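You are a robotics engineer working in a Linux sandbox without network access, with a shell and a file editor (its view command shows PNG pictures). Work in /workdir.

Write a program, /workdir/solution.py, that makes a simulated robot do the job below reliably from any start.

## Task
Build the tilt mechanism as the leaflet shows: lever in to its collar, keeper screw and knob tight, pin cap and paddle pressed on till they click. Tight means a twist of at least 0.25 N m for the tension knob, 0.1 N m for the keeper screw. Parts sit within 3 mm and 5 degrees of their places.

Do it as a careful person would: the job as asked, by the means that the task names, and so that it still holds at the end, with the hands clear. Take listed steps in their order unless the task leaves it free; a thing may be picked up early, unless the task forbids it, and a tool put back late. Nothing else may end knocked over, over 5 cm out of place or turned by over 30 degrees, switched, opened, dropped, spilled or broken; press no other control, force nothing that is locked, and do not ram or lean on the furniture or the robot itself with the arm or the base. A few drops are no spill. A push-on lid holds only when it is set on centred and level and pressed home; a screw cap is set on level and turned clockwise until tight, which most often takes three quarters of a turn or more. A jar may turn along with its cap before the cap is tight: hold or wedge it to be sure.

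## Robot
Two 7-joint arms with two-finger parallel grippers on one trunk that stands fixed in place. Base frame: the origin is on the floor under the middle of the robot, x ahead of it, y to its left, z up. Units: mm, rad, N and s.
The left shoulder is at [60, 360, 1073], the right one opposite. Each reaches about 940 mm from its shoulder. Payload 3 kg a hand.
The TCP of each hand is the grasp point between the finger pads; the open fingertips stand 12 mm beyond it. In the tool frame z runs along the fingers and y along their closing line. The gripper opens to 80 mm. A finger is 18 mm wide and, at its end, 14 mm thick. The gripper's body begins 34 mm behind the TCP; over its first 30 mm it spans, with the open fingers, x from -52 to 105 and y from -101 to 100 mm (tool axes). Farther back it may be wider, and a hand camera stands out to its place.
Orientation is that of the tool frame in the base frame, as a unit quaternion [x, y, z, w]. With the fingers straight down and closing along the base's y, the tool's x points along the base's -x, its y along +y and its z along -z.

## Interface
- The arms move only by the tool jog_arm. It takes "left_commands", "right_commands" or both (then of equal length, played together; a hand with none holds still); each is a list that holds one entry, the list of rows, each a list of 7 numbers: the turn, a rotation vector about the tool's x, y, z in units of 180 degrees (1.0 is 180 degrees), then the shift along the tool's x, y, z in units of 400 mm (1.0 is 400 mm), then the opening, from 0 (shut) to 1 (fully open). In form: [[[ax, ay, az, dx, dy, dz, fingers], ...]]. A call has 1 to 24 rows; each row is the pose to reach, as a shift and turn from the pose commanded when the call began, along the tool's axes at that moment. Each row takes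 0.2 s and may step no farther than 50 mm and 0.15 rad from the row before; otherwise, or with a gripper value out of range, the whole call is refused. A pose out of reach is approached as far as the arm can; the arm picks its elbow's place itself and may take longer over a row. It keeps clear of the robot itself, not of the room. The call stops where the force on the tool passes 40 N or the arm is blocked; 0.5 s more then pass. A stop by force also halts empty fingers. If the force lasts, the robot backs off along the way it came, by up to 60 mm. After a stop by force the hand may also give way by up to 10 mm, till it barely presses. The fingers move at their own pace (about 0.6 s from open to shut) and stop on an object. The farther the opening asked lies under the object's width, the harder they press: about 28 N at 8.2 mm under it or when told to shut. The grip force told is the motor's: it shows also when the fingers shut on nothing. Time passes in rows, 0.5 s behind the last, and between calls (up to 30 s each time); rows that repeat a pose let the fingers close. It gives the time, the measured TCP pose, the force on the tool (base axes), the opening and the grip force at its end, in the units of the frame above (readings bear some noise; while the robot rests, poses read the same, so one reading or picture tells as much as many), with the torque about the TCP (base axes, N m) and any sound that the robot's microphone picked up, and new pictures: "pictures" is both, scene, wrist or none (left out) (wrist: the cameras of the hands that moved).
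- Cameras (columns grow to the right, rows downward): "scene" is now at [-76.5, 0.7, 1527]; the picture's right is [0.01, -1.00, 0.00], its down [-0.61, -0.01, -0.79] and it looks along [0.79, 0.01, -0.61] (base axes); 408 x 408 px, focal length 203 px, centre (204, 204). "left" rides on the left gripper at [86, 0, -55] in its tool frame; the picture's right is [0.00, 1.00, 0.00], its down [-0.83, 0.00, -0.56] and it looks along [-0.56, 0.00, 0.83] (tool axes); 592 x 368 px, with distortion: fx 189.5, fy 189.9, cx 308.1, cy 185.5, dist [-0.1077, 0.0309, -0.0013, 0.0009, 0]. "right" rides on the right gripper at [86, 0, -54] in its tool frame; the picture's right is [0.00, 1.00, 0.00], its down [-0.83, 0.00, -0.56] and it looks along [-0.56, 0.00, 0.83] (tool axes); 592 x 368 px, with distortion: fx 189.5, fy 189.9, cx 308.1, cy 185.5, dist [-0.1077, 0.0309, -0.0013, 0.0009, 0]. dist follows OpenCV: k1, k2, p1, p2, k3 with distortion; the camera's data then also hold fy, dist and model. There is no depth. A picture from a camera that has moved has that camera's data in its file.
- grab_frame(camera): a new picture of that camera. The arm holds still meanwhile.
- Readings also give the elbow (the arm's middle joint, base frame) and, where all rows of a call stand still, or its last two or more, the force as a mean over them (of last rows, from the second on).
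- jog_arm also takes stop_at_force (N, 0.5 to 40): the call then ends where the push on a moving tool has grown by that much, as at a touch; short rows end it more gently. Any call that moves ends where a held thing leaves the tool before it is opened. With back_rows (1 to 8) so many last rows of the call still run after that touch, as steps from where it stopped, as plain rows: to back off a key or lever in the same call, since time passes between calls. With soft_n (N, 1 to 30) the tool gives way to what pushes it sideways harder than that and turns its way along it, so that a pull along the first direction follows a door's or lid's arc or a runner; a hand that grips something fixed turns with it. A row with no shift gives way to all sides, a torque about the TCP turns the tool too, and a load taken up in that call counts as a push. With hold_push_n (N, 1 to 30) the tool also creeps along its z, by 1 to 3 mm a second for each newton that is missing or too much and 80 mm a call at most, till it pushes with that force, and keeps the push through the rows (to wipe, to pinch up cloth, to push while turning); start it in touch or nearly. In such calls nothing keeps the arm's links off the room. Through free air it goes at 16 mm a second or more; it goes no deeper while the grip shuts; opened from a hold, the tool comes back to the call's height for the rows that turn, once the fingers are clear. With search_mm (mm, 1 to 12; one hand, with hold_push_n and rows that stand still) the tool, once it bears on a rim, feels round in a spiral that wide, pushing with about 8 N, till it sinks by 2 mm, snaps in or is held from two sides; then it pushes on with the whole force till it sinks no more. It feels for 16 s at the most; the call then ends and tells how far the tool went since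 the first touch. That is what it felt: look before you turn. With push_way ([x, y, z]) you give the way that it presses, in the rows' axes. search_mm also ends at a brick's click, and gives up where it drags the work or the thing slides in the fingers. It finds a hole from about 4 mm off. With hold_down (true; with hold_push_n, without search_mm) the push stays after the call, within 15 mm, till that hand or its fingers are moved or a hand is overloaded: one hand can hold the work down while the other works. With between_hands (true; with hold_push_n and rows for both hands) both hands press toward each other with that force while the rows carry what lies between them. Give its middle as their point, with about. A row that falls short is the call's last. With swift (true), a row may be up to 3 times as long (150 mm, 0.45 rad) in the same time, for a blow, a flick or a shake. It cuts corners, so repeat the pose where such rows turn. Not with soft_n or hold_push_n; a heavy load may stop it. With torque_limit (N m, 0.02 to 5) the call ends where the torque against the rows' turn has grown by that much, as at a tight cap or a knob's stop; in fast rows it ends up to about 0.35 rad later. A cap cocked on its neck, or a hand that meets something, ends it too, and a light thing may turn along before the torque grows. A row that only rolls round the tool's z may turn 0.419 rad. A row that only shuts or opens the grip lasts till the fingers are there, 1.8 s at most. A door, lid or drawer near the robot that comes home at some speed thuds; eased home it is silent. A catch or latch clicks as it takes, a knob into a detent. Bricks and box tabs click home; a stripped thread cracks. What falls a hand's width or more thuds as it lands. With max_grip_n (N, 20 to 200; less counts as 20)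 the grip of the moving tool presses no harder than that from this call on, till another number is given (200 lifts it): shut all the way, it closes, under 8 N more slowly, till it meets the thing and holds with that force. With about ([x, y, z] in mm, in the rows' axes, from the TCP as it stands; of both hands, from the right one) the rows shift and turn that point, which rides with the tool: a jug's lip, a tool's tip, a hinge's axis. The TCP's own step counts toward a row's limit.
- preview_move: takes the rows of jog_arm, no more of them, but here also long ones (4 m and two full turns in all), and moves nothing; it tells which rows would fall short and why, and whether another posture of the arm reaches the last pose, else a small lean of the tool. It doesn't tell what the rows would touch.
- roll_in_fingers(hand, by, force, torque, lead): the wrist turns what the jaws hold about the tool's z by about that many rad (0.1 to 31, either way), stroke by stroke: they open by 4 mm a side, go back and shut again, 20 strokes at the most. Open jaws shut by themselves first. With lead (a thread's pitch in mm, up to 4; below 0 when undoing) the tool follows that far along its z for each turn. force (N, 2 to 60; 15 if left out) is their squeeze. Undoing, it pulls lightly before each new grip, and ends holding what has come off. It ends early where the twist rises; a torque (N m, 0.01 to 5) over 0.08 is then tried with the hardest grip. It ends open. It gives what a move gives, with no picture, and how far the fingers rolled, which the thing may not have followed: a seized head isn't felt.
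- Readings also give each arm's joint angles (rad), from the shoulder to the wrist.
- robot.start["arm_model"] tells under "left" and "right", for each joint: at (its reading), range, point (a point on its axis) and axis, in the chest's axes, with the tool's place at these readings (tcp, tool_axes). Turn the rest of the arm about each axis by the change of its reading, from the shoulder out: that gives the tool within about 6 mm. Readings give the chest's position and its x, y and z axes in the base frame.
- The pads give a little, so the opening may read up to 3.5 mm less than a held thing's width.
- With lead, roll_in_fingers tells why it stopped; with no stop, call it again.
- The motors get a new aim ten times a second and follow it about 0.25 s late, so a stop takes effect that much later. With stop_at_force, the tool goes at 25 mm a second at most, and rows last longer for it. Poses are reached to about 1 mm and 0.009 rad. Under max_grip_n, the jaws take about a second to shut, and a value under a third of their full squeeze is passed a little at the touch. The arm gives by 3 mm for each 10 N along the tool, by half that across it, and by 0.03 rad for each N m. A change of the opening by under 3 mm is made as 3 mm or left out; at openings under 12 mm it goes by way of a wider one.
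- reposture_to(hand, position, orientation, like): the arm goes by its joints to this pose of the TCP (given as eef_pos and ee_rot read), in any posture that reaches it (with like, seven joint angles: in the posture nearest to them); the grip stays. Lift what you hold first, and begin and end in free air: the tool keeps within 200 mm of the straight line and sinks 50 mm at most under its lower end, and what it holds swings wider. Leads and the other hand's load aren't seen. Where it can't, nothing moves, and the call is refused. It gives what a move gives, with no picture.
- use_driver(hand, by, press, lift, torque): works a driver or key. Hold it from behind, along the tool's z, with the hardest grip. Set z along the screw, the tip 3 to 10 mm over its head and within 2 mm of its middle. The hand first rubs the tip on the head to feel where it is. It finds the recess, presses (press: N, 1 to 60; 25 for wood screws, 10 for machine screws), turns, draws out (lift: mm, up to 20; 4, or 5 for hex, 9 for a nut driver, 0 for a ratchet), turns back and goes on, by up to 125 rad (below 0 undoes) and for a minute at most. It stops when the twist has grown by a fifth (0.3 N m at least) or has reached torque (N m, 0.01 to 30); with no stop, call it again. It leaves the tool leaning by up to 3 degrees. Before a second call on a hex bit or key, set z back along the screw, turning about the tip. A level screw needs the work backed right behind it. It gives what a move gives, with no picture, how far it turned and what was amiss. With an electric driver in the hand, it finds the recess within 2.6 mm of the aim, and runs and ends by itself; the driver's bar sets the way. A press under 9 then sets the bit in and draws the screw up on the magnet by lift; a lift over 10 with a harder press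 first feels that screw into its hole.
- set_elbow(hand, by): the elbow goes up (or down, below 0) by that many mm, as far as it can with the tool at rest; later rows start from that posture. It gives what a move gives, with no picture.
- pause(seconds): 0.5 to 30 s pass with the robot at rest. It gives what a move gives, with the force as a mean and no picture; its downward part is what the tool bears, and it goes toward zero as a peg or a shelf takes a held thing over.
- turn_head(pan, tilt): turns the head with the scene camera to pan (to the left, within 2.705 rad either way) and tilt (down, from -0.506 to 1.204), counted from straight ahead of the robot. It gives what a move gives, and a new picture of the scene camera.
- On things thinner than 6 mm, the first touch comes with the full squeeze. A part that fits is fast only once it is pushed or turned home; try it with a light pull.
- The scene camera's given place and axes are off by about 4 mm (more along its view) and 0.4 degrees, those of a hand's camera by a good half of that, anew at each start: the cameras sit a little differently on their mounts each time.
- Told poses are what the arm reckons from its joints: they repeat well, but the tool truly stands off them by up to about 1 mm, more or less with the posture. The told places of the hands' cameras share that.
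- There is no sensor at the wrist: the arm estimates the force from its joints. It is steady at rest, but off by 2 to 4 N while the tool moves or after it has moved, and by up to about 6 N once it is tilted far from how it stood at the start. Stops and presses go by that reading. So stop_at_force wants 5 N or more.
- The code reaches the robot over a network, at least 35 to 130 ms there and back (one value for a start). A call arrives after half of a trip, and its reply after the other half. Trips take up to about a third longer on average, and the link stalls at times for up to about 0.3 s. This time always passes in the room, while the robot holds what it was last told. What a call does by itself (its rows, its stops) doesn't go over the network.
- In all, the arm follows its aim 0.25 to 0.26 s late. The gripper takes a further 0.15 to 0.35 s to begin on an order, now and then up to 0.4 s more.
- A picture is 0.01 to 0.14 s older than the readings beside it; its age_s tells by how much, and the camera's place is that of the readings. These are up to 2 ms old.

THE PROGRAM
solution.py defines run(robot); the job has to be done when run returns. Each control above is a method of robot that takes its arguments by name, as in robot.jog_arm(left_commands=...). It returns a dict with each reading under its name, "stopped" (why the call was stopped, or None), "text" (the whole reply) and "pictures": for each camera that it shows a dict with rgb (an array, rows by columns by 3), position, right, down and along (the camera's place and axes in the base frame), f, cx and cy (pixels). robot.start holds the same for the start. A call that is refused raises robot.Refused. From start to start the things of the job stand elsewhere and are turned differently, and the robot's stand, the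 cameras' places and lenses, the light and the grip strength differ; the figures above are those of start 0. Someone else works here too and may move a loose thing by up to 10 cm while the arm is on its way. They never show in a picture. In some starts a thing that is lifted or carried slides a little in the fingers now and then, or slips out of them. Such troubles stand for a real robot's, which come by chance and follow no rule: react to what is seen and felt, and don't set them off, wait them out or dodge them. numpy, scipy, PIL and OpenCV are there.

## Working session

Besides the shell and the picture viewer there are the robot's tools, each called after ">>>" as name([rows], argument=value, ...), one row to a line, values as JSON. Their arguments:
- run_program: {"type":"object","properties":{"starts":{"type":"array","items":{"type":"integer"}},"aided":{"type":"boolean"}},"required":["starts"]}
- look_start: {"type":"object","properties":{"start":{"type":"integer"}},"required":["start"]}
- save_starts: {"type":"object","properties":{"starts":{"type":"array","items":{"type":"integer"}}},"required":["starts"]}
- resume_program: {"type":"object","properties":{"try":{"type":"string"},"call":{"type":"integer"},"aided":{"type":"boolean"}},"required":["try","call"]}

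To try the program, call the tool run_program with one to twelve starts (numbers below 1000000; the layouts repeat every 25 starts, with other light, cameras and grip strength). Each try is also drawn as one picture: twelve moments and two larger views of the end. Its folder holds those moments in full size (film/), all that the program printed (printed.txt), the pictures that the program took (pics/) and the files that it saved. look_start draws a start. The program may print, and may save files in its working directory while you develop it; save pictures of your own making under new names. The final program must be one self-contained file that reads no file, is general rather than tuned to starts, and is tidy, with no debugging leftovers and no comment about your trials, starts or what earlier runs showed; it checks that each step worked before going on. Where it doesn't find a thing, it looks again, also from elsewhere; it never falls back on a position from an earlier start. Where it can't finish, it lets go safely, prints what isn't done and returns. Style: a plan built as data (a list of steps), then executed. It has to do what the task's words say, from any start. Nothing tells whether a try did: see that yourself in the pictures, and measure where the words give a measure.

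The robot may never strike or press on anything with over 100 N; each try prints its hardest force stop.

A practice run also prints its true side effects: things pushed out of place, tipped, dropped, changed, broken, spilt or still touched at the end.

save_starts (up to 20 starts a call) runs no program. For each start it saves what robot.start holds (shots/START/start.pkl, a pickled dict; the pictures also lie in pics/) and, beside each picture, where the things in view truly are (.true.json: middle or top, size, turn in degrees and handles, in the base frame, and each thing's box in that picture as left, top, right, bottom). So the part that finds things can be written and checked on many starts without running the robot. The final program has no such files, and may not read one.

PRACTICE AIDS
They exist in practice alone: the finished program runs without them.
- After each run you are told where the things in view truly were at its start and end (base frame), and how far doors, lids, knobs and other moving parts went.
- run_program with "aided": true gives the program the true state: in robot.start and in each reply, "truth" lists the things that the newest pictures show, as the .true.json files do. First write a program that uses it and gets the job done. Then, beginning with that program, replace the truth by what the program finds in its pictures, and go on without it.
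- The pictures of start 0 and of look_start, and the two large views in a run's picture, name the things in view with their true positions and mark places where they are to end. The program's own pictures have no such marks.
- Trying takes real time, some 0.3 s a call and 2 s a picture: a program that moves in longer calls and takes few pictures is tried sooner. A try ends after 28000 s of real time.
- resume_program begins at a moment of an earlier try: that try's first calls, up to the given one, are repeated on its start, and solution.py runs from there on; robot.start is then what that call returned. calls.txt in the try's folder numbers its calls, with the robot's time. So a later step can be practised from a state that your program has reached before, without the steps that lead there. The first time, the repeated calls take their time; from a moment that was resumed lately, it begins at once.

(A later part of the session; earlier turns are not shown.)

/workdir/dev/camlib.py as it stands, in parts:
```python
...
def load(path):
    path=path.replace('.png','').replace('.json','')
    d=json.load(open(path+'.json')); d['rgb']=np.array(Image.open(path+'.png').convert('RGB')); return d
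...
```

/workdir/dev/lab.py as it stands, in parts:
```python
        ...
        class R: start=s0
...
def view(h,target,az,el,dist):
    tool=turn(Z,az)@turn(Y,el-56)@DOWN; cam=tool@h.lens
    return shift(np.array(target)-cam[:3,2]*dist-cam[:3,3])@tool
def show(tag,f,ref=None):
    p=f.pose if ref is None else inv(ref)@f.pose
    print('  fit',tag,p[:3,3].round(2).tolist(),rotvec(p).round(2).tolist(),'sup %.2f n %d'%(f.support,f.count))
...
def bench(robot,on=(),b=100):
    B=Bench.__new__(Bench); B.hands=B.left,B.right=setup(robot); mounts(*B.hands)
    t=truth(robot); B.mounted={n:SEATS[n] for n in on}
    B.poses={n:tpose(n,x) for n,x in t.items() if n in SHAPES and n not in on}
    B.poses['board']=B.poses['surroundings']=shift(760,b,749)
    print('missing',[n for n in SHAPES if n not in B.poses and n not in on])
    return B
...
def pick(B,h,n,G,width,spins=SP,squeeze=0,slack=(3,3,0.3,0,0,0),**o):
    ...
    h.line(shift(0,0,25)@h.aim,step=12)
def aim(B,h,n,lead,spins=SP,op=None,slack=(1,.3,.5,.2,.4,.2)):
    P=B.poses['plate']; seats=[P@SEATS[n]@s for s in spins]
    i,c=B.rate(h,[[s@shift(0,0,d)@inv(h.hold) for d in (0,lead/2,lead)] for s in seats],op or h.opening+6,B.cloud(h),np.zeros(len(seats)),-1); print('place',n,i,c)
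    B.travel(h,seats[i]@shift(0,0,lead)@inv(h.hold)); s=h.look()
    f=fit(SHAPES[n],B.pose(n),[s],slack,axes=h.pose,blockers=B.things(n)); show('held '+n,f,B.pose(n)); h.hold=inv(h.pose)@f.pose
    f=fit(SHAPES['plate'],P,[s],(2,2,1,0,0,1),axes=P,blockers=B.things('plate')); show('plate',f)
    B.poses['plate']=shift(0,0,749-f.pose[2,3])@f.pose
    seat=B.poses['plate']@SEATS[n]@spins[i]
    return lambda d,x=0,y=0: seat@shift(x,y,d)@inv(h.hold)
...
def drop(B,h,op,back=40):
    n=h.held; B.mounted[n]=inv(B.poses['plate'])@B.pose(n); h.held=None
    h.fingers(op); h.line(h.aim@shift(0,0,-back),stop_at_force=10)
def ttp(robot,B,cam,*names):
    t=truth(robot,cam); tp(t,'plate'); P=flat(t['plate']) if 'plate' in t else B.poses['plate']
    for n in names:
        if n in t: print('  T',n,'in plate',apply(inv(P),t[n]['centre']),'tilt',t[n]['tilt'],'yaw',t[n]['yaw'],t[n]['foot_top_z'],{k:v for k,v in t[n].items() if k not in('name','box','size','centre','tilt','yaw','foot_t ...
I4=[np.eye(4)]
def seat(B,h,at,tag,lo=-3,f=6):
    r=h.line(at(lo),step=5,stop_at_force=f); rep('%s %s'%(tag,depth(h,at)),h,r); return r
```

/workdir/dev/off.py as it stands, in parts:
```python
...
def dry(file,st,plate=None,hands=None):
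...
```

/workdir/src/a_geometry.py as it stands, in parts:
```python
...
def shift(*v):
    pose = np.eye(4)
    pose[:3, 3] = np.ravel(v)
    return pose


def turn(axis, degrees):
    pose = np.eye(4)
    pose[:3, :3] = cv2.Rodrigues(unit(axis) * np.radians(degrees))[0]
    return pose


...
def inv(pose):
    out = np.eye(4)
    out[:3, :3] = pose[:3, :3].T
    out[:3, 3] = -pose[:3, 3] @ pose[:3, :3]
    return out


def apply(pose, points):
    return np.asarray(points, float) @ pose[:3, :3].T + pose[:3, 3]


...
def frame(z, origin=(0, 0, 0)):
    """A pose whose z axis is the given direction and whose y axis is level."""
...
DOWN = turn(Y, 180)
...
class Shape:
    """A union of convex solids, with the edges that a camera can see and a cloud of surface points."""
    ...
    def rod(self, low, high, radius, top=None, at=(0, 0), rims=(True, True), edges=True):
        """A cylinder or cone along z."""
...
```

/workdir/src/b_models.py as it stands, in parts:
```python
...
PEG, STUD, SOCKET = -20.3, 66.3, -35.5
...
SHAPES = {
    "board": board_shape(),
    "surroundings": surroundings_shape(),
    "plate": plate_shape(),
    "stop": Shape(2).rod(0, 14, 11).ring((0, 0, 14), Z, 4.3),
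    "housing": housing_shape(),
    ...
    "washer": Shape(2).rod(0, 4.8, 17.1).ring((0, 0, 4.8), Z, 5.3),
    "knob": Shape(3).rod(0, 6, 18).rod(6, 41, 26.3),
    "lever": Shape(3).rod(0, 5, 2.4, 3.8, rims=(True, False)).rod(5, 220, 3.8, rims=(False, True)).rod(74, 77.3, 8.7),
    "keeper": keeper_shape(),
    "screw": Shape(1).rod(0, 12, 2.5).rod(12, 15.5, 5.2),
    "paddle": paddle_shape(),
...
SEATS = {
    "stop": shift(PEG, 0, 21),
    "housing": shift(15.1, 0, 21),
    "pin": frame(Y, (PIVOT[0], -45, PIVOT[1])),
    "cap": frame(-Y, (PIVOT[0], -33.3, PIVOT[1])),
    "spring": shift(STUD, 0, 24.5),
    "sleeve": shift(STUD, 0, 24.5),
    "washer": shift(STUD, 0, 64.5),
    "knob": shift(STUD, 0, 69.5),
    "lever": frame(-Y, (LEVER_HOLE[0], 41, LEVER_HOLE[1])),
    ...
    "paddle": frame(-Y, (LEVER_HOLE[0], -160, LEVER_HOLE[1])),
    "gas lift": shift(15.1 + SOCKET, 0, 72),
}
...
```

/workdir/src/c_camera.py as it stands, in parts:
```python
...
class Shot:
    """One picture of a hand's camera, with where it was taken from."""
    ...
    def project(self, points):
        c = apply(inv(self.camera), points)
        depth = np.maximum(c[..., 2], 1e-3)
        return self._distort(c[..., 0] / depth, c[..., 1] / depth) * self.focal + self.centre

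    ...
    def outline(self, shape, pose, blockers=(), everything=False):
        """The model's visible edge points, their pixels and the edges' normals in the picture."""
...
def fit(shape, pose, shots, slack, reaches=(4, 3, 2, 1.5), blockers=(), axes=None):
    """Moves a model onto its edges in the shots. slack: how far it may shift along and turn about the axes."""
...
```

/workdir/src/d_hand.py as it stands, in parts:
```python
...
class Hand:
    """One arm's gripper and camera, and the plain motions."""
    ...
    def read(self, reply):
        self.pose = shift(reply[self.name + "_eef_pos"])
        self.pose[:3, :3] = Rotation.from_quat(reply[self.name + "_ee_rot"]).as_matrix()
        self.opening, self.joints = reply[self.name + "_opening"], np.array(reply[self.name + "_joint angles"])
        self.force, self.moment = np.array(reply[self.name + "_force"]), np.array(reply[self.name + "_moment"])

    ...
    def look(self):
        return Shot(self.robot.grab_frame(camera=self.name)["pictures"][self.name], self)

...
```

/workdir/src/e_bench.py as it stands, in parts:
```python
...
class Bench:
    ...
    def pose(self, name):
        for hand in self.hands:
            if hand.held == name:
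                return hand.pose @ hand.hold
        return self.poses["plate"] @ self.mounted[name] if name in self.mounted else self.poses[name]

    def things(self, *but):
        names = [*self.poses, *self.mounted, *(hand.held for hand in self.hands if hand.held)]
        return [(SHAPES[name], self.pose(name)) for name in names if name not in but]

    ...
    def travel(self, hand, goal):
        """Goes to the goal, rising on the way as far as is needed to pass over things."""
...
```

```bash
cd /workdir
tail -40 runs/018_start19/calls.txt | cut -c1-200; tail -30 runs/018_start19/printed.txt | cut -c1-300; cat dev/view.py dev/mont.py; ls runs/018_start19/pics | tail -40
```

```text
157 446.9 s jog_arm
158 447.0 s grab_frame
159 448.4 s jog_arm
160 450.7 s jog_arm
161 450.7 s grab_frame
162 450.8 s grab_frame
163 452.2 s jog_arm
164 454.9 s jog_arm
165 455.0 s grab_frame
166 457.3 s jog_arm
167 458.9 s jog_arm
168 460.0 s jog_arm
169 461.6 s jog_arm
170 465.5 s jog_arm
171 468.1 s jog_arm
172 468.1 s grab_frame
173 470.1 s jog_arm
174 470.2 s grab_frame
175 471.9 s jog_arm
176 474.1 s jog_arm
177 474.2 s grab_frame
178 474.2 s grab_frame
179 475.0 s jog_arm
180 477.6 s jog_arm
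181 477.7 s grab_frame
182 479.9 s jog_arm
183 482.2 s jog_arm
184 484.6 s jog_arm
185 484.6 s grab_frame
186 487.1 s jog_arm
187 490.4 s jog_arm
188 490.5 s grab_frame
189 494.7 s jog_arm
190 494.8 s grab_frame
191 497.4 s jog_arm
192 497.5 s grab_frame
193 501.5 s jog_arm
194 501.5 s grab_frame
195 503.8 s jog_arm
196 503.8 s grab_frame
missing ['screw', 'screwdriver']
pick lever 25 0.654981217753082
  fit lever [0.06, -0.16, 0.01] [69.21, 69.33, -69.21] sup 0.76 n 146
grip pos [620.  -97.6 769.6] F [-2.1 -0.1  0.6] M [21. -1.  2.] open 7.0 43.1 | 
place lever 28 0.6113554604856948
  fit held lever [0.19, -0.03, -0.18] [0.02, 0.02, 0.0] sup 0.59 n 89
  fit plate [689.58, 150.63, 748.19] [-0.0, 0.0, -10.08] sup 0.56 n 142
lever [-1.2 -1.3  0.3] pos [628.3  83.4 806.4] F [ 2.   0.8 -0.7] M [-6. -8.  9.] open 7.0 43.1 | stopped in row 18 (right hand): touch; 
  T plate {'centre': [691.0, 150.0, 790.0], 'yaw': -100.0, 'tilt': 0, 'foot_top_z': [749.0, 831.0]}
  T lever in plate [-46.9 -68.2  52. ] tilt 90 yaw -14.0 [790.0, 812.0] {}
  T plate {'centre': [691.0, 150.0, 790.0], 'yaw': -100.0, 'tilt': 0, 'foot_top_z': [749.0, 831.0]}
  T lever in plate [-47.7 -69.3  50. ] tilt 91 yaw -6.0 [787.0, 811.0] {}
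pick keeper 0 1.1213996142583724
  fit keeper [0.11, 1.54, 0.03] [-0.0, 0.0, 167.55] sup 0.22 n 215
pick stopped pos [ 792.5 -214.   802.8] F [-0.2  0.8  0.3] M [-7. -5. -3.] open 39.0 0.1 | stopped in row 2 (right hand): touch; 
grip pos [ 792.4 -215.2  803. ] F [0.  2.1 0.3] M [-22.   0.  -5.] open 0.0 31.8 | 
place keeper 0 0.2836984899571555
  fit held keeper [-0.04, 0.75, -0.3] [0.05, 0.01, -0.0] sup 0.12 n 188
  fit plate [691.28, 149.84, 748.81] [-0.0, 0.0, -9.94] sup 0.55 n 461
keeper [-0.1  0.4 -2.8] pos [638.  114.1 840.9] F [-1.   0.8 -0.4] M [  0. -14.   9.] open 0.0 32.1 | 
  T plate {'centre': [691.0, 150.0, 790.0], 'yaw': -100.0, 'tilt': 0, 'foot_top_z': [749.0, 831.0]}
  T keeper in plate [ 156.  -343.1   20. ] tilt 0 yaw 78.0 [749.0, 789.0] {}
  T plate {'centre': [691.0, 150.0, 790.0], 'yaw': -100.0, 'tilt': 0, 'foot_top_z': [749.0, 831.0]}
  T keeper in plate [ 156.  -343.1   20. ] tilt 0 yaw 78.0 [749.0, 789.0] {}
  T lever in plate [-47.7 -69.3  50. ] tilt 91 yaw -6.0 [787.0, 811.0] {}
the right hand did not get through: out of reach
  T screw {'centre': [798.0, -340.0, 753.0], 'yaw': -9.0, 'tilt': 76, 'foot_top_z': [745.0, 762.0]}
import sys; sys.path.insert(0,'/workdir/dev')
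from camlib import *
from PIL import ImageDraw
def virt(p,T,size,N=400,gamma=0.6):
    """virtual pinhole looking at T, upright, size mm across at T"""
    o=np.array(p['position']);d=np.array(T,float)-o;D=np.linalg.norm(d);d/=D
    r=np.cross(d,[0,0,1.]); 
    if np.linalg.norm(r)<.2: r=-np.array(p['right']); r=r-d*(r@d)
    r/=np.linalg.norm(r);dn=np.cross(d,r)
    im=ortho(p,np.array(T)-(r+dn)*size/2,r,dn,N,N,size/N,cv2.INTER_LANCZOS4)
    return (255*(im/255.)**gamma).astype(np.uint8)
def sheet(ims,cols,out,labels=None):
    h,w=ims[0].shape[:2];M=Image.new('RGB',(w*cols,h*((len(ims)+cols-1)//cols)))
    for k,i in enumerate(ims):
        M.paste(Image.fromarray(i),(k%cols*w,k//cols*h))
        if labels: ImageDraw.Draw(M).text((k%cols*w+3,k//cols*h+3),str(labels[k]),fill=(255,255,0))
    M.save(out)
def grid(p,o,ex,ey,xr,yr,sc=4,gamma=0.55,step=10):
    """plane through o; ex to the right, ey up; ranges in mm"""
    o=np.array(o,float);ex=np.array(ex,float);ey=np.array(ey,float)
    W,H=int((xr[1]-xr[0])*sc),int((yr[1]-yr[0])*sc)
    im=ortho(p,o+ex*xr[0]+ey*yr[1],ex,-ey,W,H,1/sc,cv2.INTER_LANCZOS4)
    im=(255*(im/255.)**gamma).astype(np.uint8); I=Image.fromarray(im); d=ImageDraw.Draw(I)
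    for x in range(int(np.ceil(xr[0]/step))*step,int(xr[1])+1,step):
        X=(x-xr[0])*sc
        if x%(2*step)==0: d.text((X-6,H-12),str(x),fill=(255,255,0))
        for y in range(int(np.ceil(yr[0]/step))*step,int(yr[1])+1,step):
            Y=(yr[1]-y)*sc; d.rectangle((X-.5,Y-.5,X+.5,Y+.5),fill=(0,255,0))
    for y in range(int(np.ceil(yr[0]/step))*step,int(yr[1])+1,step): d.text((1,(yr[1]-y)*sc-5),str(y),fill=(255,255,0))
    return np.array(I)
def stack(ims,out,cols=1):
    h=max(i.shape[0] for i in ims);w=max(i.shape[1] for i in ims)
    sheet([np.pad(i,((0,h-i.shape[0]),(0,w-i.shape[1]),(0,0))) for i in ims],cols,out)
import sys,glob
from PIL import Image,ImageDraw
# usage: mont.py out cols scale crop(l,t,r,b or -) files...
out,cols,sc,crop=sys.argv[1],int(sys.argv[2]),float(sys.argv[3]),sys.argv[4]
ims=[]
for f in sys.argv[5:]:
    im=Image.open(f).convert('RGB')
    if crop!='-': im=im.crop(tuple(map(int,crop.split(','))))
    if 'left' in f.split('/')[-1] or 'right' in f.split('/')[-1]: im=im.rotate(180)
    im=im.resize((int(im.width*sc),int(im.height*sc)),Image.BICUBIC)
    ImageDraw.Draw(im).text((3,3),f.split('/')[-1][:-4],fill=(255,255,0))
    ims.append(im)
w=max(i.width for i in ims);h=max(i.height for i in ims)
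M=Image.new('RGB',(w*cols,h*((len(ims)+cols-1)//cols)))
for k,i in enumerate(ims): M.paste(i,(k%cols*w,k//cols*h))
M.save(out)
185_scene.json
185_scene.png
188_right.json
188_right.png
195_right.json
195_right.png
197_right.json
197_right.png
201_right.json
201_right.png
202_right.json
202_right.png
205_right.json
205_right.png
212_right.json
212_right.png
214_right.json
214_right.png
218_right.json
218_right.png
219_right.json
219_right.png
222_right.json
222_right.png
226_right.json
226_right.png
229_right.json
229_right.png
231_right.json
231_right.png
233_right.json
233_right.png
236_right.json
236_right.png
238_right.json
238_right.png
```

View /workdir/tmp/leaf.png

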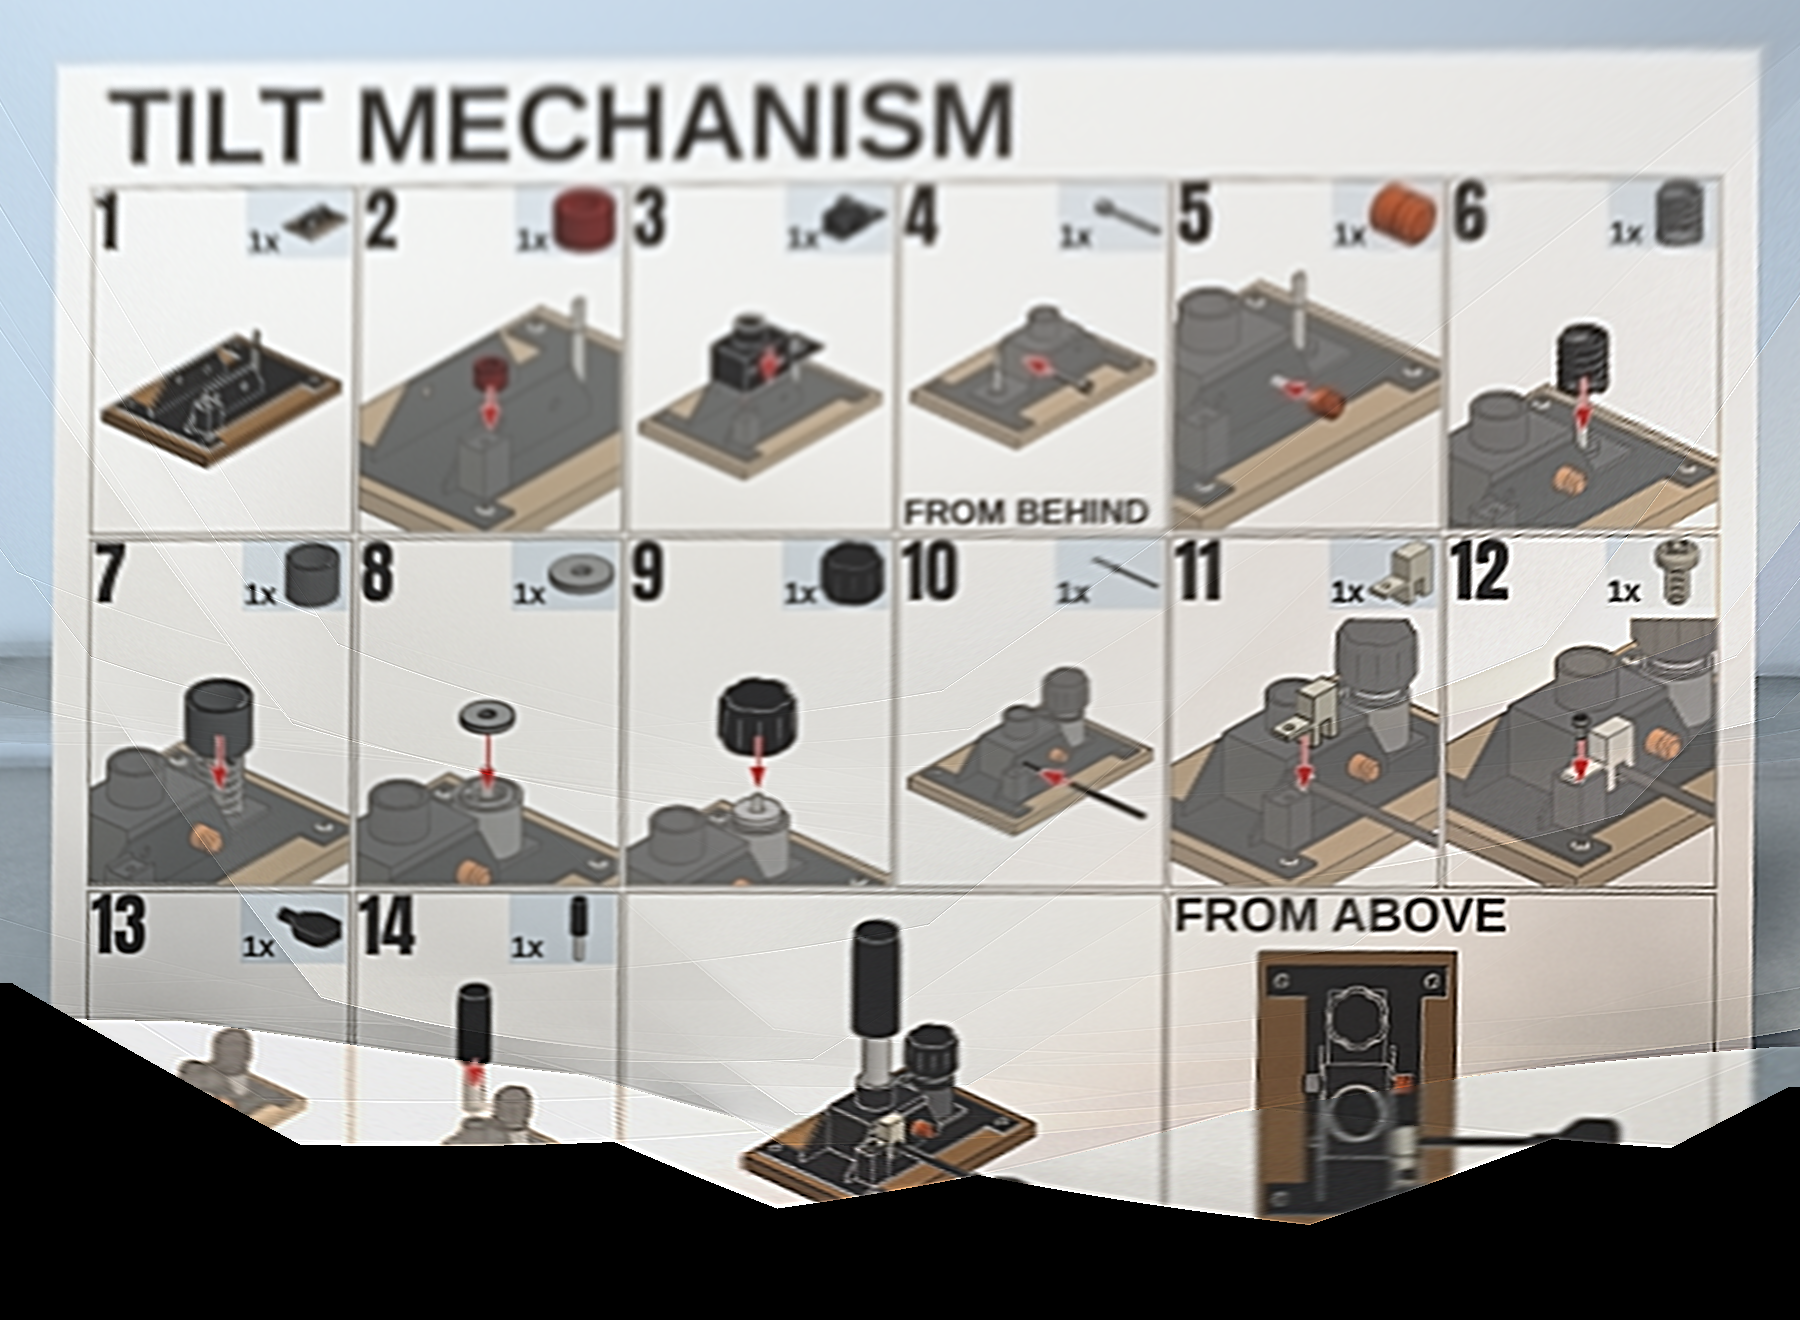

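```bash
cd /workdir; cat dev/camlib.py; cat > dev/offshot.py <<'E'
"""load saved pictures as Shots: exec after off.py"""
from PIL import Image, ImageDraw
class FakeHand:
    shapes={}
    shape=Hand.shape
def loadshot(path,mount=None,opening=80):
    path=path.replace('.png','').replace('.json','')
    d=json.load(open(path+'.json')); d['rgb']=np.array(Image.open(path+'.png').convert('RGB'))
    h=FakeHand(); h.mount=np.zeros(6) if mount is None else mount; h.opening=opening
    c=shift(d['position']); c[:3,:3]=Rotation.from_matrix(np.column_stack([d['right'],d['down'],d['along']])).as_matrix()
    lens=shift(86,0,-54.5); lens[:3,:3]=Rotation.from_matrix(np.array([[0,1,0],[-.829,0,-.559],[-.559,0,.829]]).T).as_matrix()
    h.pose=c@inv(lens)
    return Shot(d,h)
def overlay(s,items,centre=None,half=30,sc=8,gamma=.6,blockers=(),rot=True):
    if centre is None: x0=y0=0; H,W=s.rgb.shape[:2]
    else:
        c=s.project(np.array([centre],float))[0]; x0,y0=int(c[0])-half,int(c[1])-half; H=W=2*half
    M=np.array([[sc,0,-(x0-.5)*sc-.5],[0,sc,-(y0-.5)*sc-.5]],float)
    im=cv2.warpAffine((255*(s.rgb/255)**gamma).astype(np.uint8),M,(int(W*sc),int(H*sc)),flags=cv2.INTER_CUBIC)
    for k,(sh,p) in enumerate(items):
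        _,px,_=s.outline(sh,p,blockers)
        for q in px@M[:,:2].T+M[:,2]: cv2.circle(im,(int(round(q[0])),int(round(q[1]))),1 if sc>3 else 0,[(0,255,0),(255,0,255),(0,255,255),(255,255,0)][k%4],-1)
    return im[::-1,::-1].copy() if rot else im
def save(ims,cols,out):
    h=max(i.shape[0] for i in ims);w=max(i.shape[1] for i in ims)
    M=np.zeros((h*(-(-len(ims)//cols)),w*cols,3),np.uint8)
    for k,i in enumerate(ims): M[k//cols*h:k//cols*h+i.shape[0],k%cols*w:k%cols*w+i.shape[1]]=i
    Image.fromarray(M).save(out)
E
cat > tmp/a.py <<'E'
exec(open('dev/off.py').read()); exec(open('dev/offshot.py').read())
mL,mR=pickle.load(open('tmp/mount19.pkl','rb'))
S=[loadshot(f'runs/018_start19/pics/{i}_right',mR,34) for i in (231,233,236,238)]
sh=Shape(1).rod(0,12,2.5).rod(12,15,5.1).rod(15,16,5.1,3.8,rims=(False,True))
best=None
for hd in range(0,360,15):
    d=np.array([np.cos(np.radians(hd))*np.sin(np.radians(76)),np.sin(np.radians(hd))*np.sin(np.radians(76)),np.cos(np.radians(76))])
    p=frame(d,np.array([798,-340,753])-8*d)
    f=fit(sh,p,S,(2,2,1,3,3,10))
    if best is None or f.support>best.support: best=f
print(best.pose,best.support,apply(best.pose,(0,0,8)),best.pose[:3,2].round(2).tolist())
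save([overlay(s,[],(798,-340,753),22,9) for s in S]+[overlay(s,[(sh,best.pose)],(798,-340,753),22,9) for s in S],4,'tmp/o.png')
E
python3 tmp/a.py
```

```text
import numpy as np, json, cv2
from PIL import Image
def load(path):
    path=path.replace('.png','').replace('.json','')
    d=json.load(open(path+'.json')); d['rgb']=np.array(Image.open(path+'.png').convert('RGB')); return d
def axes(p): return np.array([p['right'],p['down'],p['along']],float)
def proj(p,X):
    X=np.asarray(X,float); c=(X-np.array(p['position']))@axes(p).T
    z=np.maximum(c[...,2],1e-3); x=c[...,0]/z; y=c[...,1]/z
    k1,k2,p1,p2,k3=p.get('dist',[0]*5); r2=x*x+y*y; d=1+k1*r2+k2*r2*r2+k3*r2**3
    xd=x*d+2*p1*x*y+p2*(r2+2*x*x); yd=y*d+p1*(r2+2*y*y)+2*p2*x*y
    return np.stack([p['f']*xd+p['cx'],p.get('fy',p['f'])*yd+p['cy']],-1)
def ray(p,uv):
    uv=np.asarray(uv,float); xd=(uv[...,0]-p['cx'])/p['f']; yd=(uv[...,1]-p['cy'])/p.get('fy',p['f'])
    k1,k2,p1,p2,k3=p.get('dist',[0]*5); x,y=xd.copy(),yd.copy()
    for _ in range(30):
        r2=x*x+y*y; d=1+k1*r2+k2*r2*r2+k3*r2**3
        x,y=(xd-2*p1*x*y-p2*(r2+2*x*x))/d,(yd-p1*(r2+2*y*y)-2*p2*x*y)/d
    v=np.stack([x,y,np.ones_like(x)],-1)@axes(p)
    return v/np.linalg.norm(v,axis=-1,keepdims=True)
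def tri(obs):
    A=np.zeros((3,3));b=np.zeros(3)
    for p,uv in obs:
        d=ray(p,uv);M=np.eye(3)-np.outer(d,d);A+=M;b+=M@np.array(p['position'])
    return np.linalg.solve(A,b)
def onz(p,uv,z):
    d=ray(p,uv);o=np.array(p['position']);return o+d*((z-o[2])/d[...,2])[...,None]
def ortho(p,o,ex,ey,W,H,res,interp=cv2.INTER_CUBIC):
    u,v=np.meshgrid(np.arange(W)*res,np.arange(H)*res)
    X=np.array(o,float)+u[...,None]*np.array(ex,float)+v[...,None]*np.array(ey,float)
    m=proj(p,X).astype(np.float32)
    return cv2.remap(p['rgb'],m[...,0],m[...,1],interp)
[[  -0.2    0.6   -0.8  804.8]
 [  -0.2   -0.8   -0.6 -336. ]
 [  -1.     0.     0.3  751.4]
 [   0.     0.     0.     1. ]] 0.42612205353847926 [ 798.6 -340.6  753.6] [-0.77, -0.57, 0.28]
```

View /workdir/tmp/o.png

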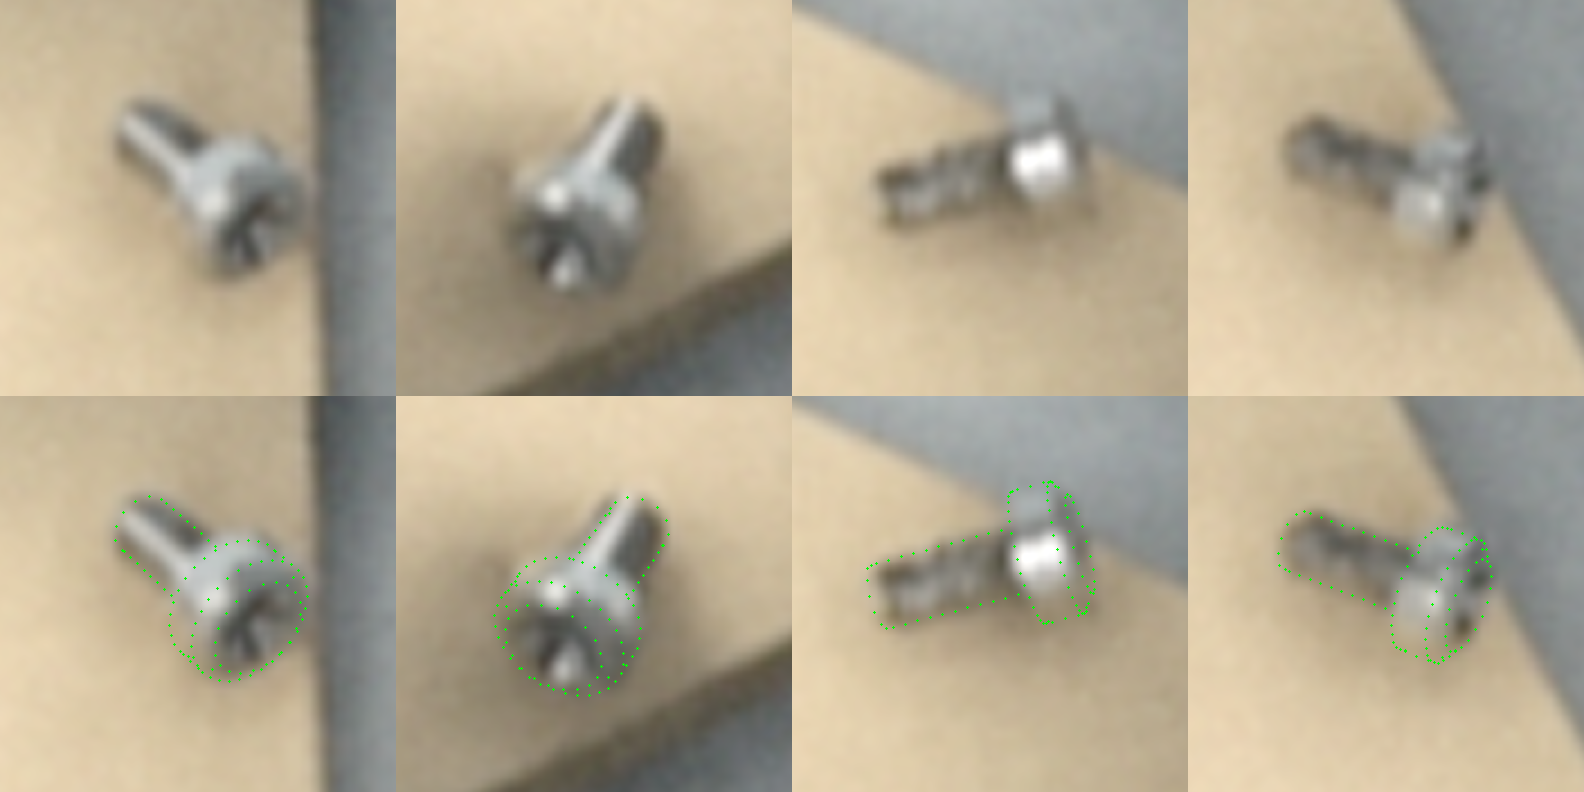

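```bash
cd /workdir; python3 - <<'E'
import re
p='src/b_models.py'; s=open(p).read()
s=s.replace('"screw": Shape(1).rod(0, 12, 2.5).rod(12, 15.5, 5.2),','"screw": Shape(1).rod(0, 11.7, 2.35, rims=(True, False)).rod(11.7, 14.5, 4.8, rims=(True, False)).rod(14.5, 15.6, 4.8, 3.7),')
s=s.replace('"knob": Shape(3).rod(0, 6, 18).rod(6, 41, 26.3),','"knob": Shape(3).rod(0, 4, 16, rims=(True, False)).rod(4, 9, 24.3, 26.7, rims=(True, False))\n                    .rod(9, 37, 26.7, rims=(False, False)).rod(37, 42, 26.7, 24.3, rims=(False, True)),')
s=s.replace('shift(STUD, 0, 24.5)','shift(STUD, 0, 25)').replace('shift(STUD, 0, 64.5)','shift(STUD, 0, 65)').replace('shift(STUD, 0, 69.5)','shift(STUD, 0, 70)').replace('shift(15.1, 0, 21)','shift(14.8, 0, 21)').replace('15.1 + SOCKET','14.8 + SOCKET')
open(p,'w').write(s)
E
cat > dev/exp9.py <<'E'

def run(robot):
    B=bench(robot,['stop','housing','pin','cap','spring','sleeve','washer','knob','lever']); L,R=B.hands
    pick(B,R,'keeper',shift(-13.5,0,38)@turn(Z,-90)@turn(Y,-10)@DOWN,25,I4,slack=(2,2,.3,0,0,3))
    at=aim(B,R,'keeper',28,I4,slack=(1,.3,.5,.2,.4,.2)); seat(B,R,at,'keeper',-3,8); ttp(robot,B,'right','keeper'); drop(B,R,34); R.look(); ttp(robot,B,'right','keeper','lever')
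    B.mounted['keeper']=SEATS['keeper']
    P=B.poses['plate']; S=[]
    for az,el,d in ((80,45,110),(30,60,110),(-10,56,125)):
        try: B.travel(R,view(R,apply(P,(-76,-45,62)),az,el,d)); S.append(R.look())
        except Trouble as e: print(e)
    f=fit(SHAPES['plate'],P,S,(2,2,1,0,0,1),axes=P,blockers=B.things('plate')); show('plate',f); B.poses['plate']=P=shift(0,0,749-f.pose[2,3])@f.pose
    g=fit(SHAPES['keeper'],f.pose@SEATS['keeper'],S,(2,2,2,1,1,2),blockers=B.things('keeper')); show('keeper',g,f.pose)
    hole=apply(inv(f.pose)@g.pose,(15.9,0,20.5)); print('hole',hole)
    B.poses['screw']=frame((-.77,-.57,.26),(804.5,-336,751.4))
    G=shift(0,0,13.4)@turn(Y,75)@DOWN@shift(5.5,0,-8.3)
    pick(B,R,'screw',G,10,[turn(Z,a) for a in (0,180)],slack=(1,1,.2,1,1,5))
    at=aim(B,R,'screw',17,slack=(1,.3,.5,.2,3,.5)); ttp(robot,B,'right','screw'); seat(B,R,at,'screw',0,5); ttp(robot,B,'right','screw','keeper'); R.look()
E
python3 -c "exec(open('dev/off.py').read()); dry('dev/exp9.py',19,(691,150,-10))"; cat dev/build.sh
```

```text
missing []
pick keeper 0 4.530921707495171
place keeper 0 1.3492922812019654
hole [-76. -45.  61.]
pick screw 1 0.44022776581519085
place screw 11 8.331390703141043
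dry ok 63.258386143780065 38
#!/bin/sh
# build.sh [extra files]: concatenates src/*.py and the extras into solution.py
cd /workdir; cat src/*.py "$@" > solution.py; python3 -m py_compile solution.py
```

```bash
cd /workdir; sed -i 's/def aim(B,h,n,lead,spins=SP,op=None,slack=(1,.3,.5,.2,.4,.2)):/def aim(B,h,n,lead,spins=SP,op=None,slack=(1,.3,.5,.2,.4,.2),lo=0):/; s/for d in (0,lead\/2,lead)\] for s in seats/for d in (lo,(lo+lead)\/2,lead)] for s in seats/' dev/lab.py; sed -i "s/slack=(1,.3,.5,.2,3,.5))/slack=(1,.3,.5,.2,3,.5),lo=7)/" dev/exp9.py; python3 -c "exec(open('dev/off.py').read()); dry('dev/exp9.py',19,(691,150,-10))"; dev/build.sh dev/lab.py dev/exp9.py
```

```text
missing []
pick keeper 0 4.530921707495171
place keeper 0 1.3492922812019654
hole [-76. -45.  61.]
pick screw 1 0.44022776581519085
place screw 11 1.445678407255258
dry ok 63.258386143780065 38
```

>>> resume_program(try="018_start19", call=162, aided=true)

```text
start 19: the program ran to its end; ended at 523 s after 44 calls; force stops 0; side effects: tilt screw is still touched; picture: runs/019_start19/film.png
truly, at the start (base frame, mm): mechanism plate middle [790.0, 140.0, 790.0], turned -90.0 degrees; rubber stop middle [664.0, 470.0, 756.0], turned -90.0 degrees; rocker housing middle [695.0, 300.0, 787.0], turned -90.0 degrees; pivot pin middle [626.0, 421.0, 763.0], turned -180.0 degrees; tension spring middle [841.0, 361.0, 769.0], turned -8.0 degrees; spring sleeve middle [701.0, 560.0, 765.0], turned 137.0 degrees; spring washer middle [755.0, 425.0, 758.0], turned -90.0 degrees; height lever middle [621.0, -90.0, 763.0], turned -180.0 degrees; lever keeper middle [779.0, -214.0, 769.0], turned 77.0 degrees; short gas lift middle [682.0, -140.0, 777.0], turned 0.0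 degrees; pin cap middle [795.0, -282.0, 757.0], turned 83.0 degrees; tension knob middle [784.0, 514.0, 770.0], turned -113.0 degrees; height paddle middle [763.0, -149.0, 757.0], turned 94.0 degrees; cross screwdriver middle [835.0, -150.0, 764.0], turned -90.0 degrees
truly, at the end (base frame, mm): mechanism plate middle [690.0, 150.0, 790.0], turned -100.0 degrees; rocker housing middle [705.0, 146.0, 809.0], turned -100.0 degrees; pivot pin middle [697.0, 150.0, 792.0], turned 169.0 degrees; tension spring middle [755.0, 138.0, 794.0], turned -169.0 degrees; spring sleeve middle [756.0, 138.0, 793.0], turned 5.0 degrees; spring washer middle [754.0, 138.0, 817.0], turned -130.0 degrees; height lever middle [632.0, 90.0, 799.0], turned -6.0 degrees; lever keeper middle [617.0, 97.0, 806.0], turned -77.0 degrees; short gas lift middle [681.0, -140.0, 777.0], turned 0.0 degrees; pin cap middle [689.0, 107.0, 791.0], turned -10.0 degrees; tension knob middle [754.0, 138.0, 840.0], turned -18.0 degrees; keeper screw middle [608.0, 119.0, 810.0], turned 138.0 degrees; height paddle middle [763.0, -149.0, 757.0], turned 86.0 degrees; mechanism parts board middle [760.0, 100.0, 757.0], turned -90.0 degrees; cross screwdriver middle [835.0, -150.0, 764.0], turned -90.0 degrees
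missing ['screw']
pick keeper 0 4.529043610917118
  fit keeper [0.15, 0.92, 0.04] [-0.0, -0.0, -13.66] sup 0.52 n 215
grip pos [ 767.5 -209.6  786.9] F [ 0.7  0.7 -0.2] M [ 0.  2. 15.] open 25.4 43.3 | 
place keeper 0 1.4524752469419866
  fit held keeper [0.46, -0.98, 0.73] [-0.02, -0.1, -0.01] sup 0.28 n 162
  fit plate [690.98, 150.08, 749.06] [-0.0, 0.0, -9.77] sup 0.51 n 435
keeper [-0.7 -1.  17.8] pos [637.1 112.9 844.4] F [-0.4  0.7  0.6] M [-11. -15.   4.] open 25.4 42.3 | stopped in row 5 (right hand): touch; 
  T plate {'centre': [691.0, 150.0, 790.0], 'yaw': -100.0, 'tilt': 0, 'foot_top_z': [749.0, 831.0]}
  T keeper in plate [-60.3 -44.1  78. ] tilt 1 yaw -99.0 [807.0, 847.0] {}
  T plate {'centre': [691.0, 150.0, 790.0], 'yaw': -100.0, 'tilt': 0, 'foot_top_z': [749.0, 831.0]}
  T keeper in plate [-63.7 -65.   57. ] tilt 56 yaw -77.0 [780.0, 832.0] {}
  T lever in plate [-47.9 -68.3  50. ] tilt 91 yaw -7.0 [786.0, 811.0] {}
  fit plate [691.16, 150.5, 749.05] [-0.0, -0.0, -9.99] sup 0.48 n 1341
  fit keeper [-60.19, -45.97, 42.56] [0.23, -0.73, 179.89] sup 0.11 n 546
hole [-76.  -46.1  63.1]
pick screw 1 0.44022776581519085
  fit screw [0.07, -0.53, -0.02] [90.82, 28.64, -118.89] sup 0.58 n 91
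grip pos [ 787.1 -348.1  764.9] F [-0.6 -1.  -0.8] M [13. -8. 15.] open 9.4 42.7 | 
place screw 11 1.003149519614821
  fit held screw [-0.68, 0.09, 0.44] [0.03, 1.26, -0.0] sup 0.44 n 38
  fit plate [690.85, 151.04, 748.65] [-0.0, -0.0, -10.16] sup 0.62 n 273
  T plate {'centre': [691.0, 150.0, 790.0], 'yaw': -100.0, 'tilt': 0, 'foot_top_z': [749.0, 831.0]}
  T screw in plate [-77.2 -46.1  73. ] tilt 2 yaw 140.0 [814.0, 830.0] {}
screw [-0.8  1.   4.6] pos [601.2 121.9 826.1] F [0.9 2.7 1.4] M [-20.  -8.  -6.] open 9.4 42.8 | stopped in row 4 (right hand): touch; 
  T plate {'centre': [690.0, 150.0, 790.0], 'yaw': -100.0, 'tilt': 0, 'foot_top_z': [748.0, 832.0]}
  T screw in plate [-75.4 -44.8  62. ] tilt 0 yaw 139.0 [802.0, 818.0] {}
  T keeper in plate [-62.7 -64.9  57. ] tilt 56 yaw -76.0 [779.0, 832.0] {}
```

```bash
cd /workdir; ls runs/019_start19/pics | grep png | tr '\n' ' '; grep -n "" runs/019_start19/calls.txt | tail -46 | tr '\n' ';'; ls runs/019_start19/pics/*right.png | tail -12 | xargs python3 dev/mont.py tmp/o.png 4 1.6 150,60,450,330
```

```text
203_right.png 204_scene.png 208_right.png 217_right.png 219_right.png 222_right.png 223_right.png 226_right.png 230_right.png 234_right.png 238_right.png 245_right.png 246_right.png 248_right.png 249_right.png 161:161 450.7 s grab_frame;162:162 450.8 s grab_frame;163:163 450.9 s grab_frame;164:164 452.3 s jog_arm;165:165 457.7 s jog_arm;166:166 459.2 s jog_arm;167:167 459.3 s grab_frame;168:168 461.9 s jog_arm;169:169 463.4 s jog_arm;170:170 464.6 s jog_arm;171:171 466.5 s jog_arm;172:172 471.8 s jog_arm;173:173 474.0 s jog_arm;174:174 476.6 s jog_arm;175:175 476.6 s grab_frame;176:176 478.2 s jog_arm;177:177 478.3 s grab_frame;178:178 479.8 s jog_arm;179:179 482.0 s jog_arm;180:180 482.0 s grab_frame;181:181 482.1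 s grab_frame;182:182 482.9 s jog_arm;183:183 485.6 s jog_arm;184:184 485.7 s grab_frame;185:185 487.9 s jog_arm;186:186 490.2 s jog_arm;187:187 492.6 s jog_arm;188:188 492.6 s grab_frame;189:189 495.1 s jog_arm;190:190 496.8 s jog_arm;191:191 498.6 s jog_arm;192:192 498.6 s grab_frame;193:193 500.6 s jog_arm;194:194 505.0 s jog_arm;195:195 505.0 s grab_frame;196:196 507.6 s jog_arm;197:197 509.1 s jog_arm;198:198 510.3 s jog_arm;199:199 516.3 s jog_arm;200:200 518.6 s jog_arm;201:201 520.7 s jog_arm;202:202 520.8 s grab_frame;203:203 520.9 s grab_frame;204:204 522.4 s jog_arm;205:205 522.5 s grab_frame;206:206 522.5 s grab_frame;
```

View /workdir/tmp/o.png

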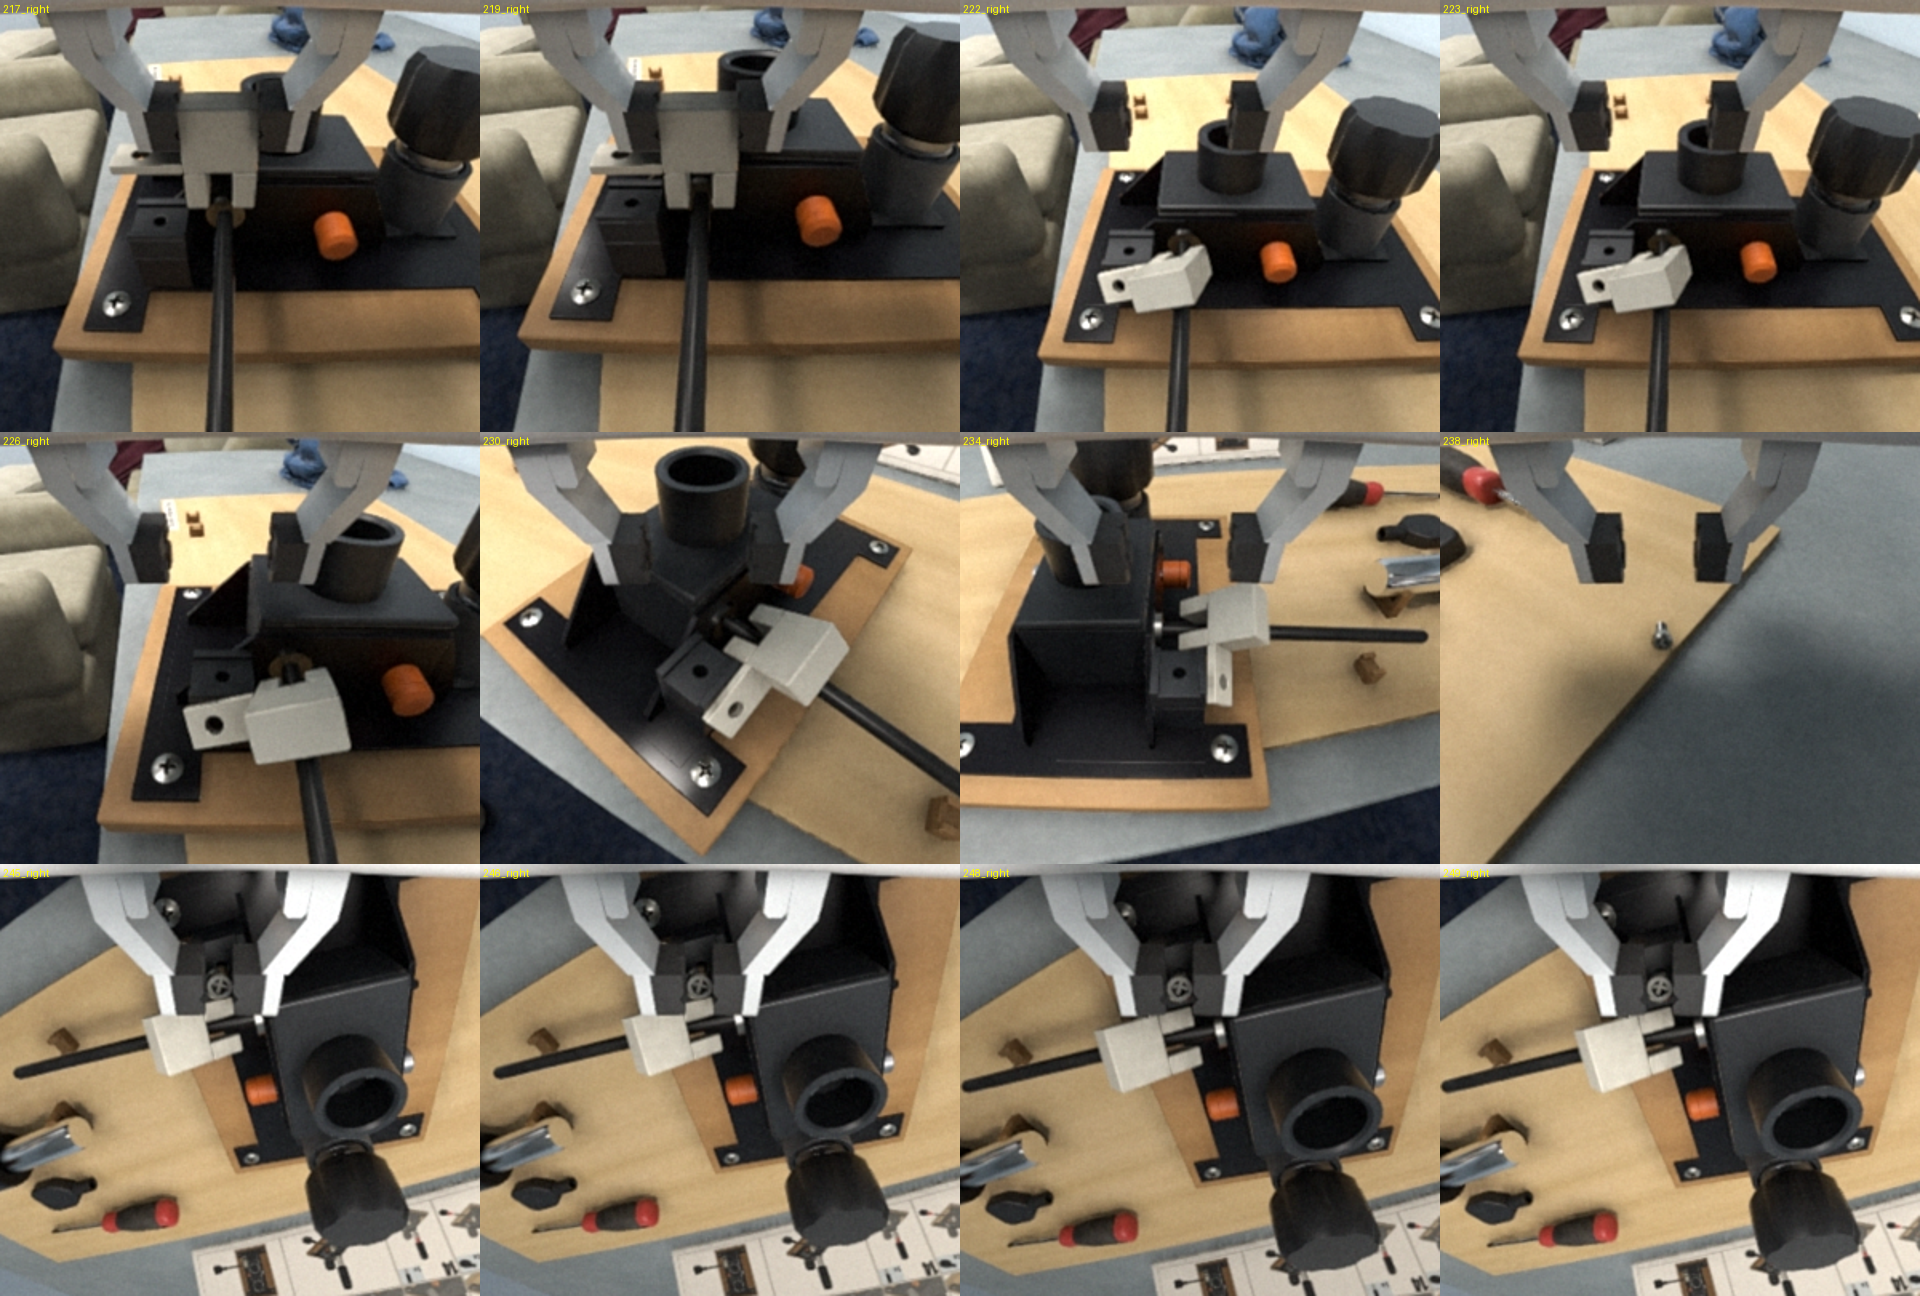

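```bash
cd /workdir
cat > tmp/a.py <<'E'
exec(open('dev/off.py').read()); exec(open('dev/offshot.py').read())
mL,mR=pickle.load(open('tmp/mount19.pkl','rb'))
S=[loadshot(f'runs/019_start19/pics/{i}_right',mR,34) for i in (226,230,234)]
P=shift(691.16,150.5,749.05)@turn(Z,-9.99)
ims=[overlay(s,[(SHAPES['plate'],P),(SHAPES['lever'],P@SEATS['lever'])],apply(P,(-68,-45,56)),40,7,gamma=.45) for s in S]
ims+=[overlay(s,[],apply(P,(-68,-45,56)),40,7,gamma=.45) for s in S]
s=loadshot('runs/019_start19/pics/217_right',mR,25.4)
K=s.tool@inv(shift(-13.5,0,38)@turn(Z,-90)@turn(Y,-10)@DOWN)
ims.append(overlay(s,[(SHAPES['keeper'],K)],apply(K,(0,0,20)),70,4))
s=loadshot('runs/019_start19/pics/208_right',mR,39)
K=shift(780.5,-213,749)@turn(Z,-13.66); K=fit(SHAPES['keeper'],K,[s],(3,3,.1,0,0,2)).pose
ims.append(overlay(s,[(SHAPES['keeper'],K)],apply(K,(0,0,20)),56,5))
save(ims,3,'tmp/o.png')
E
python3 tmp/a.py
```

```text
(no output)
```

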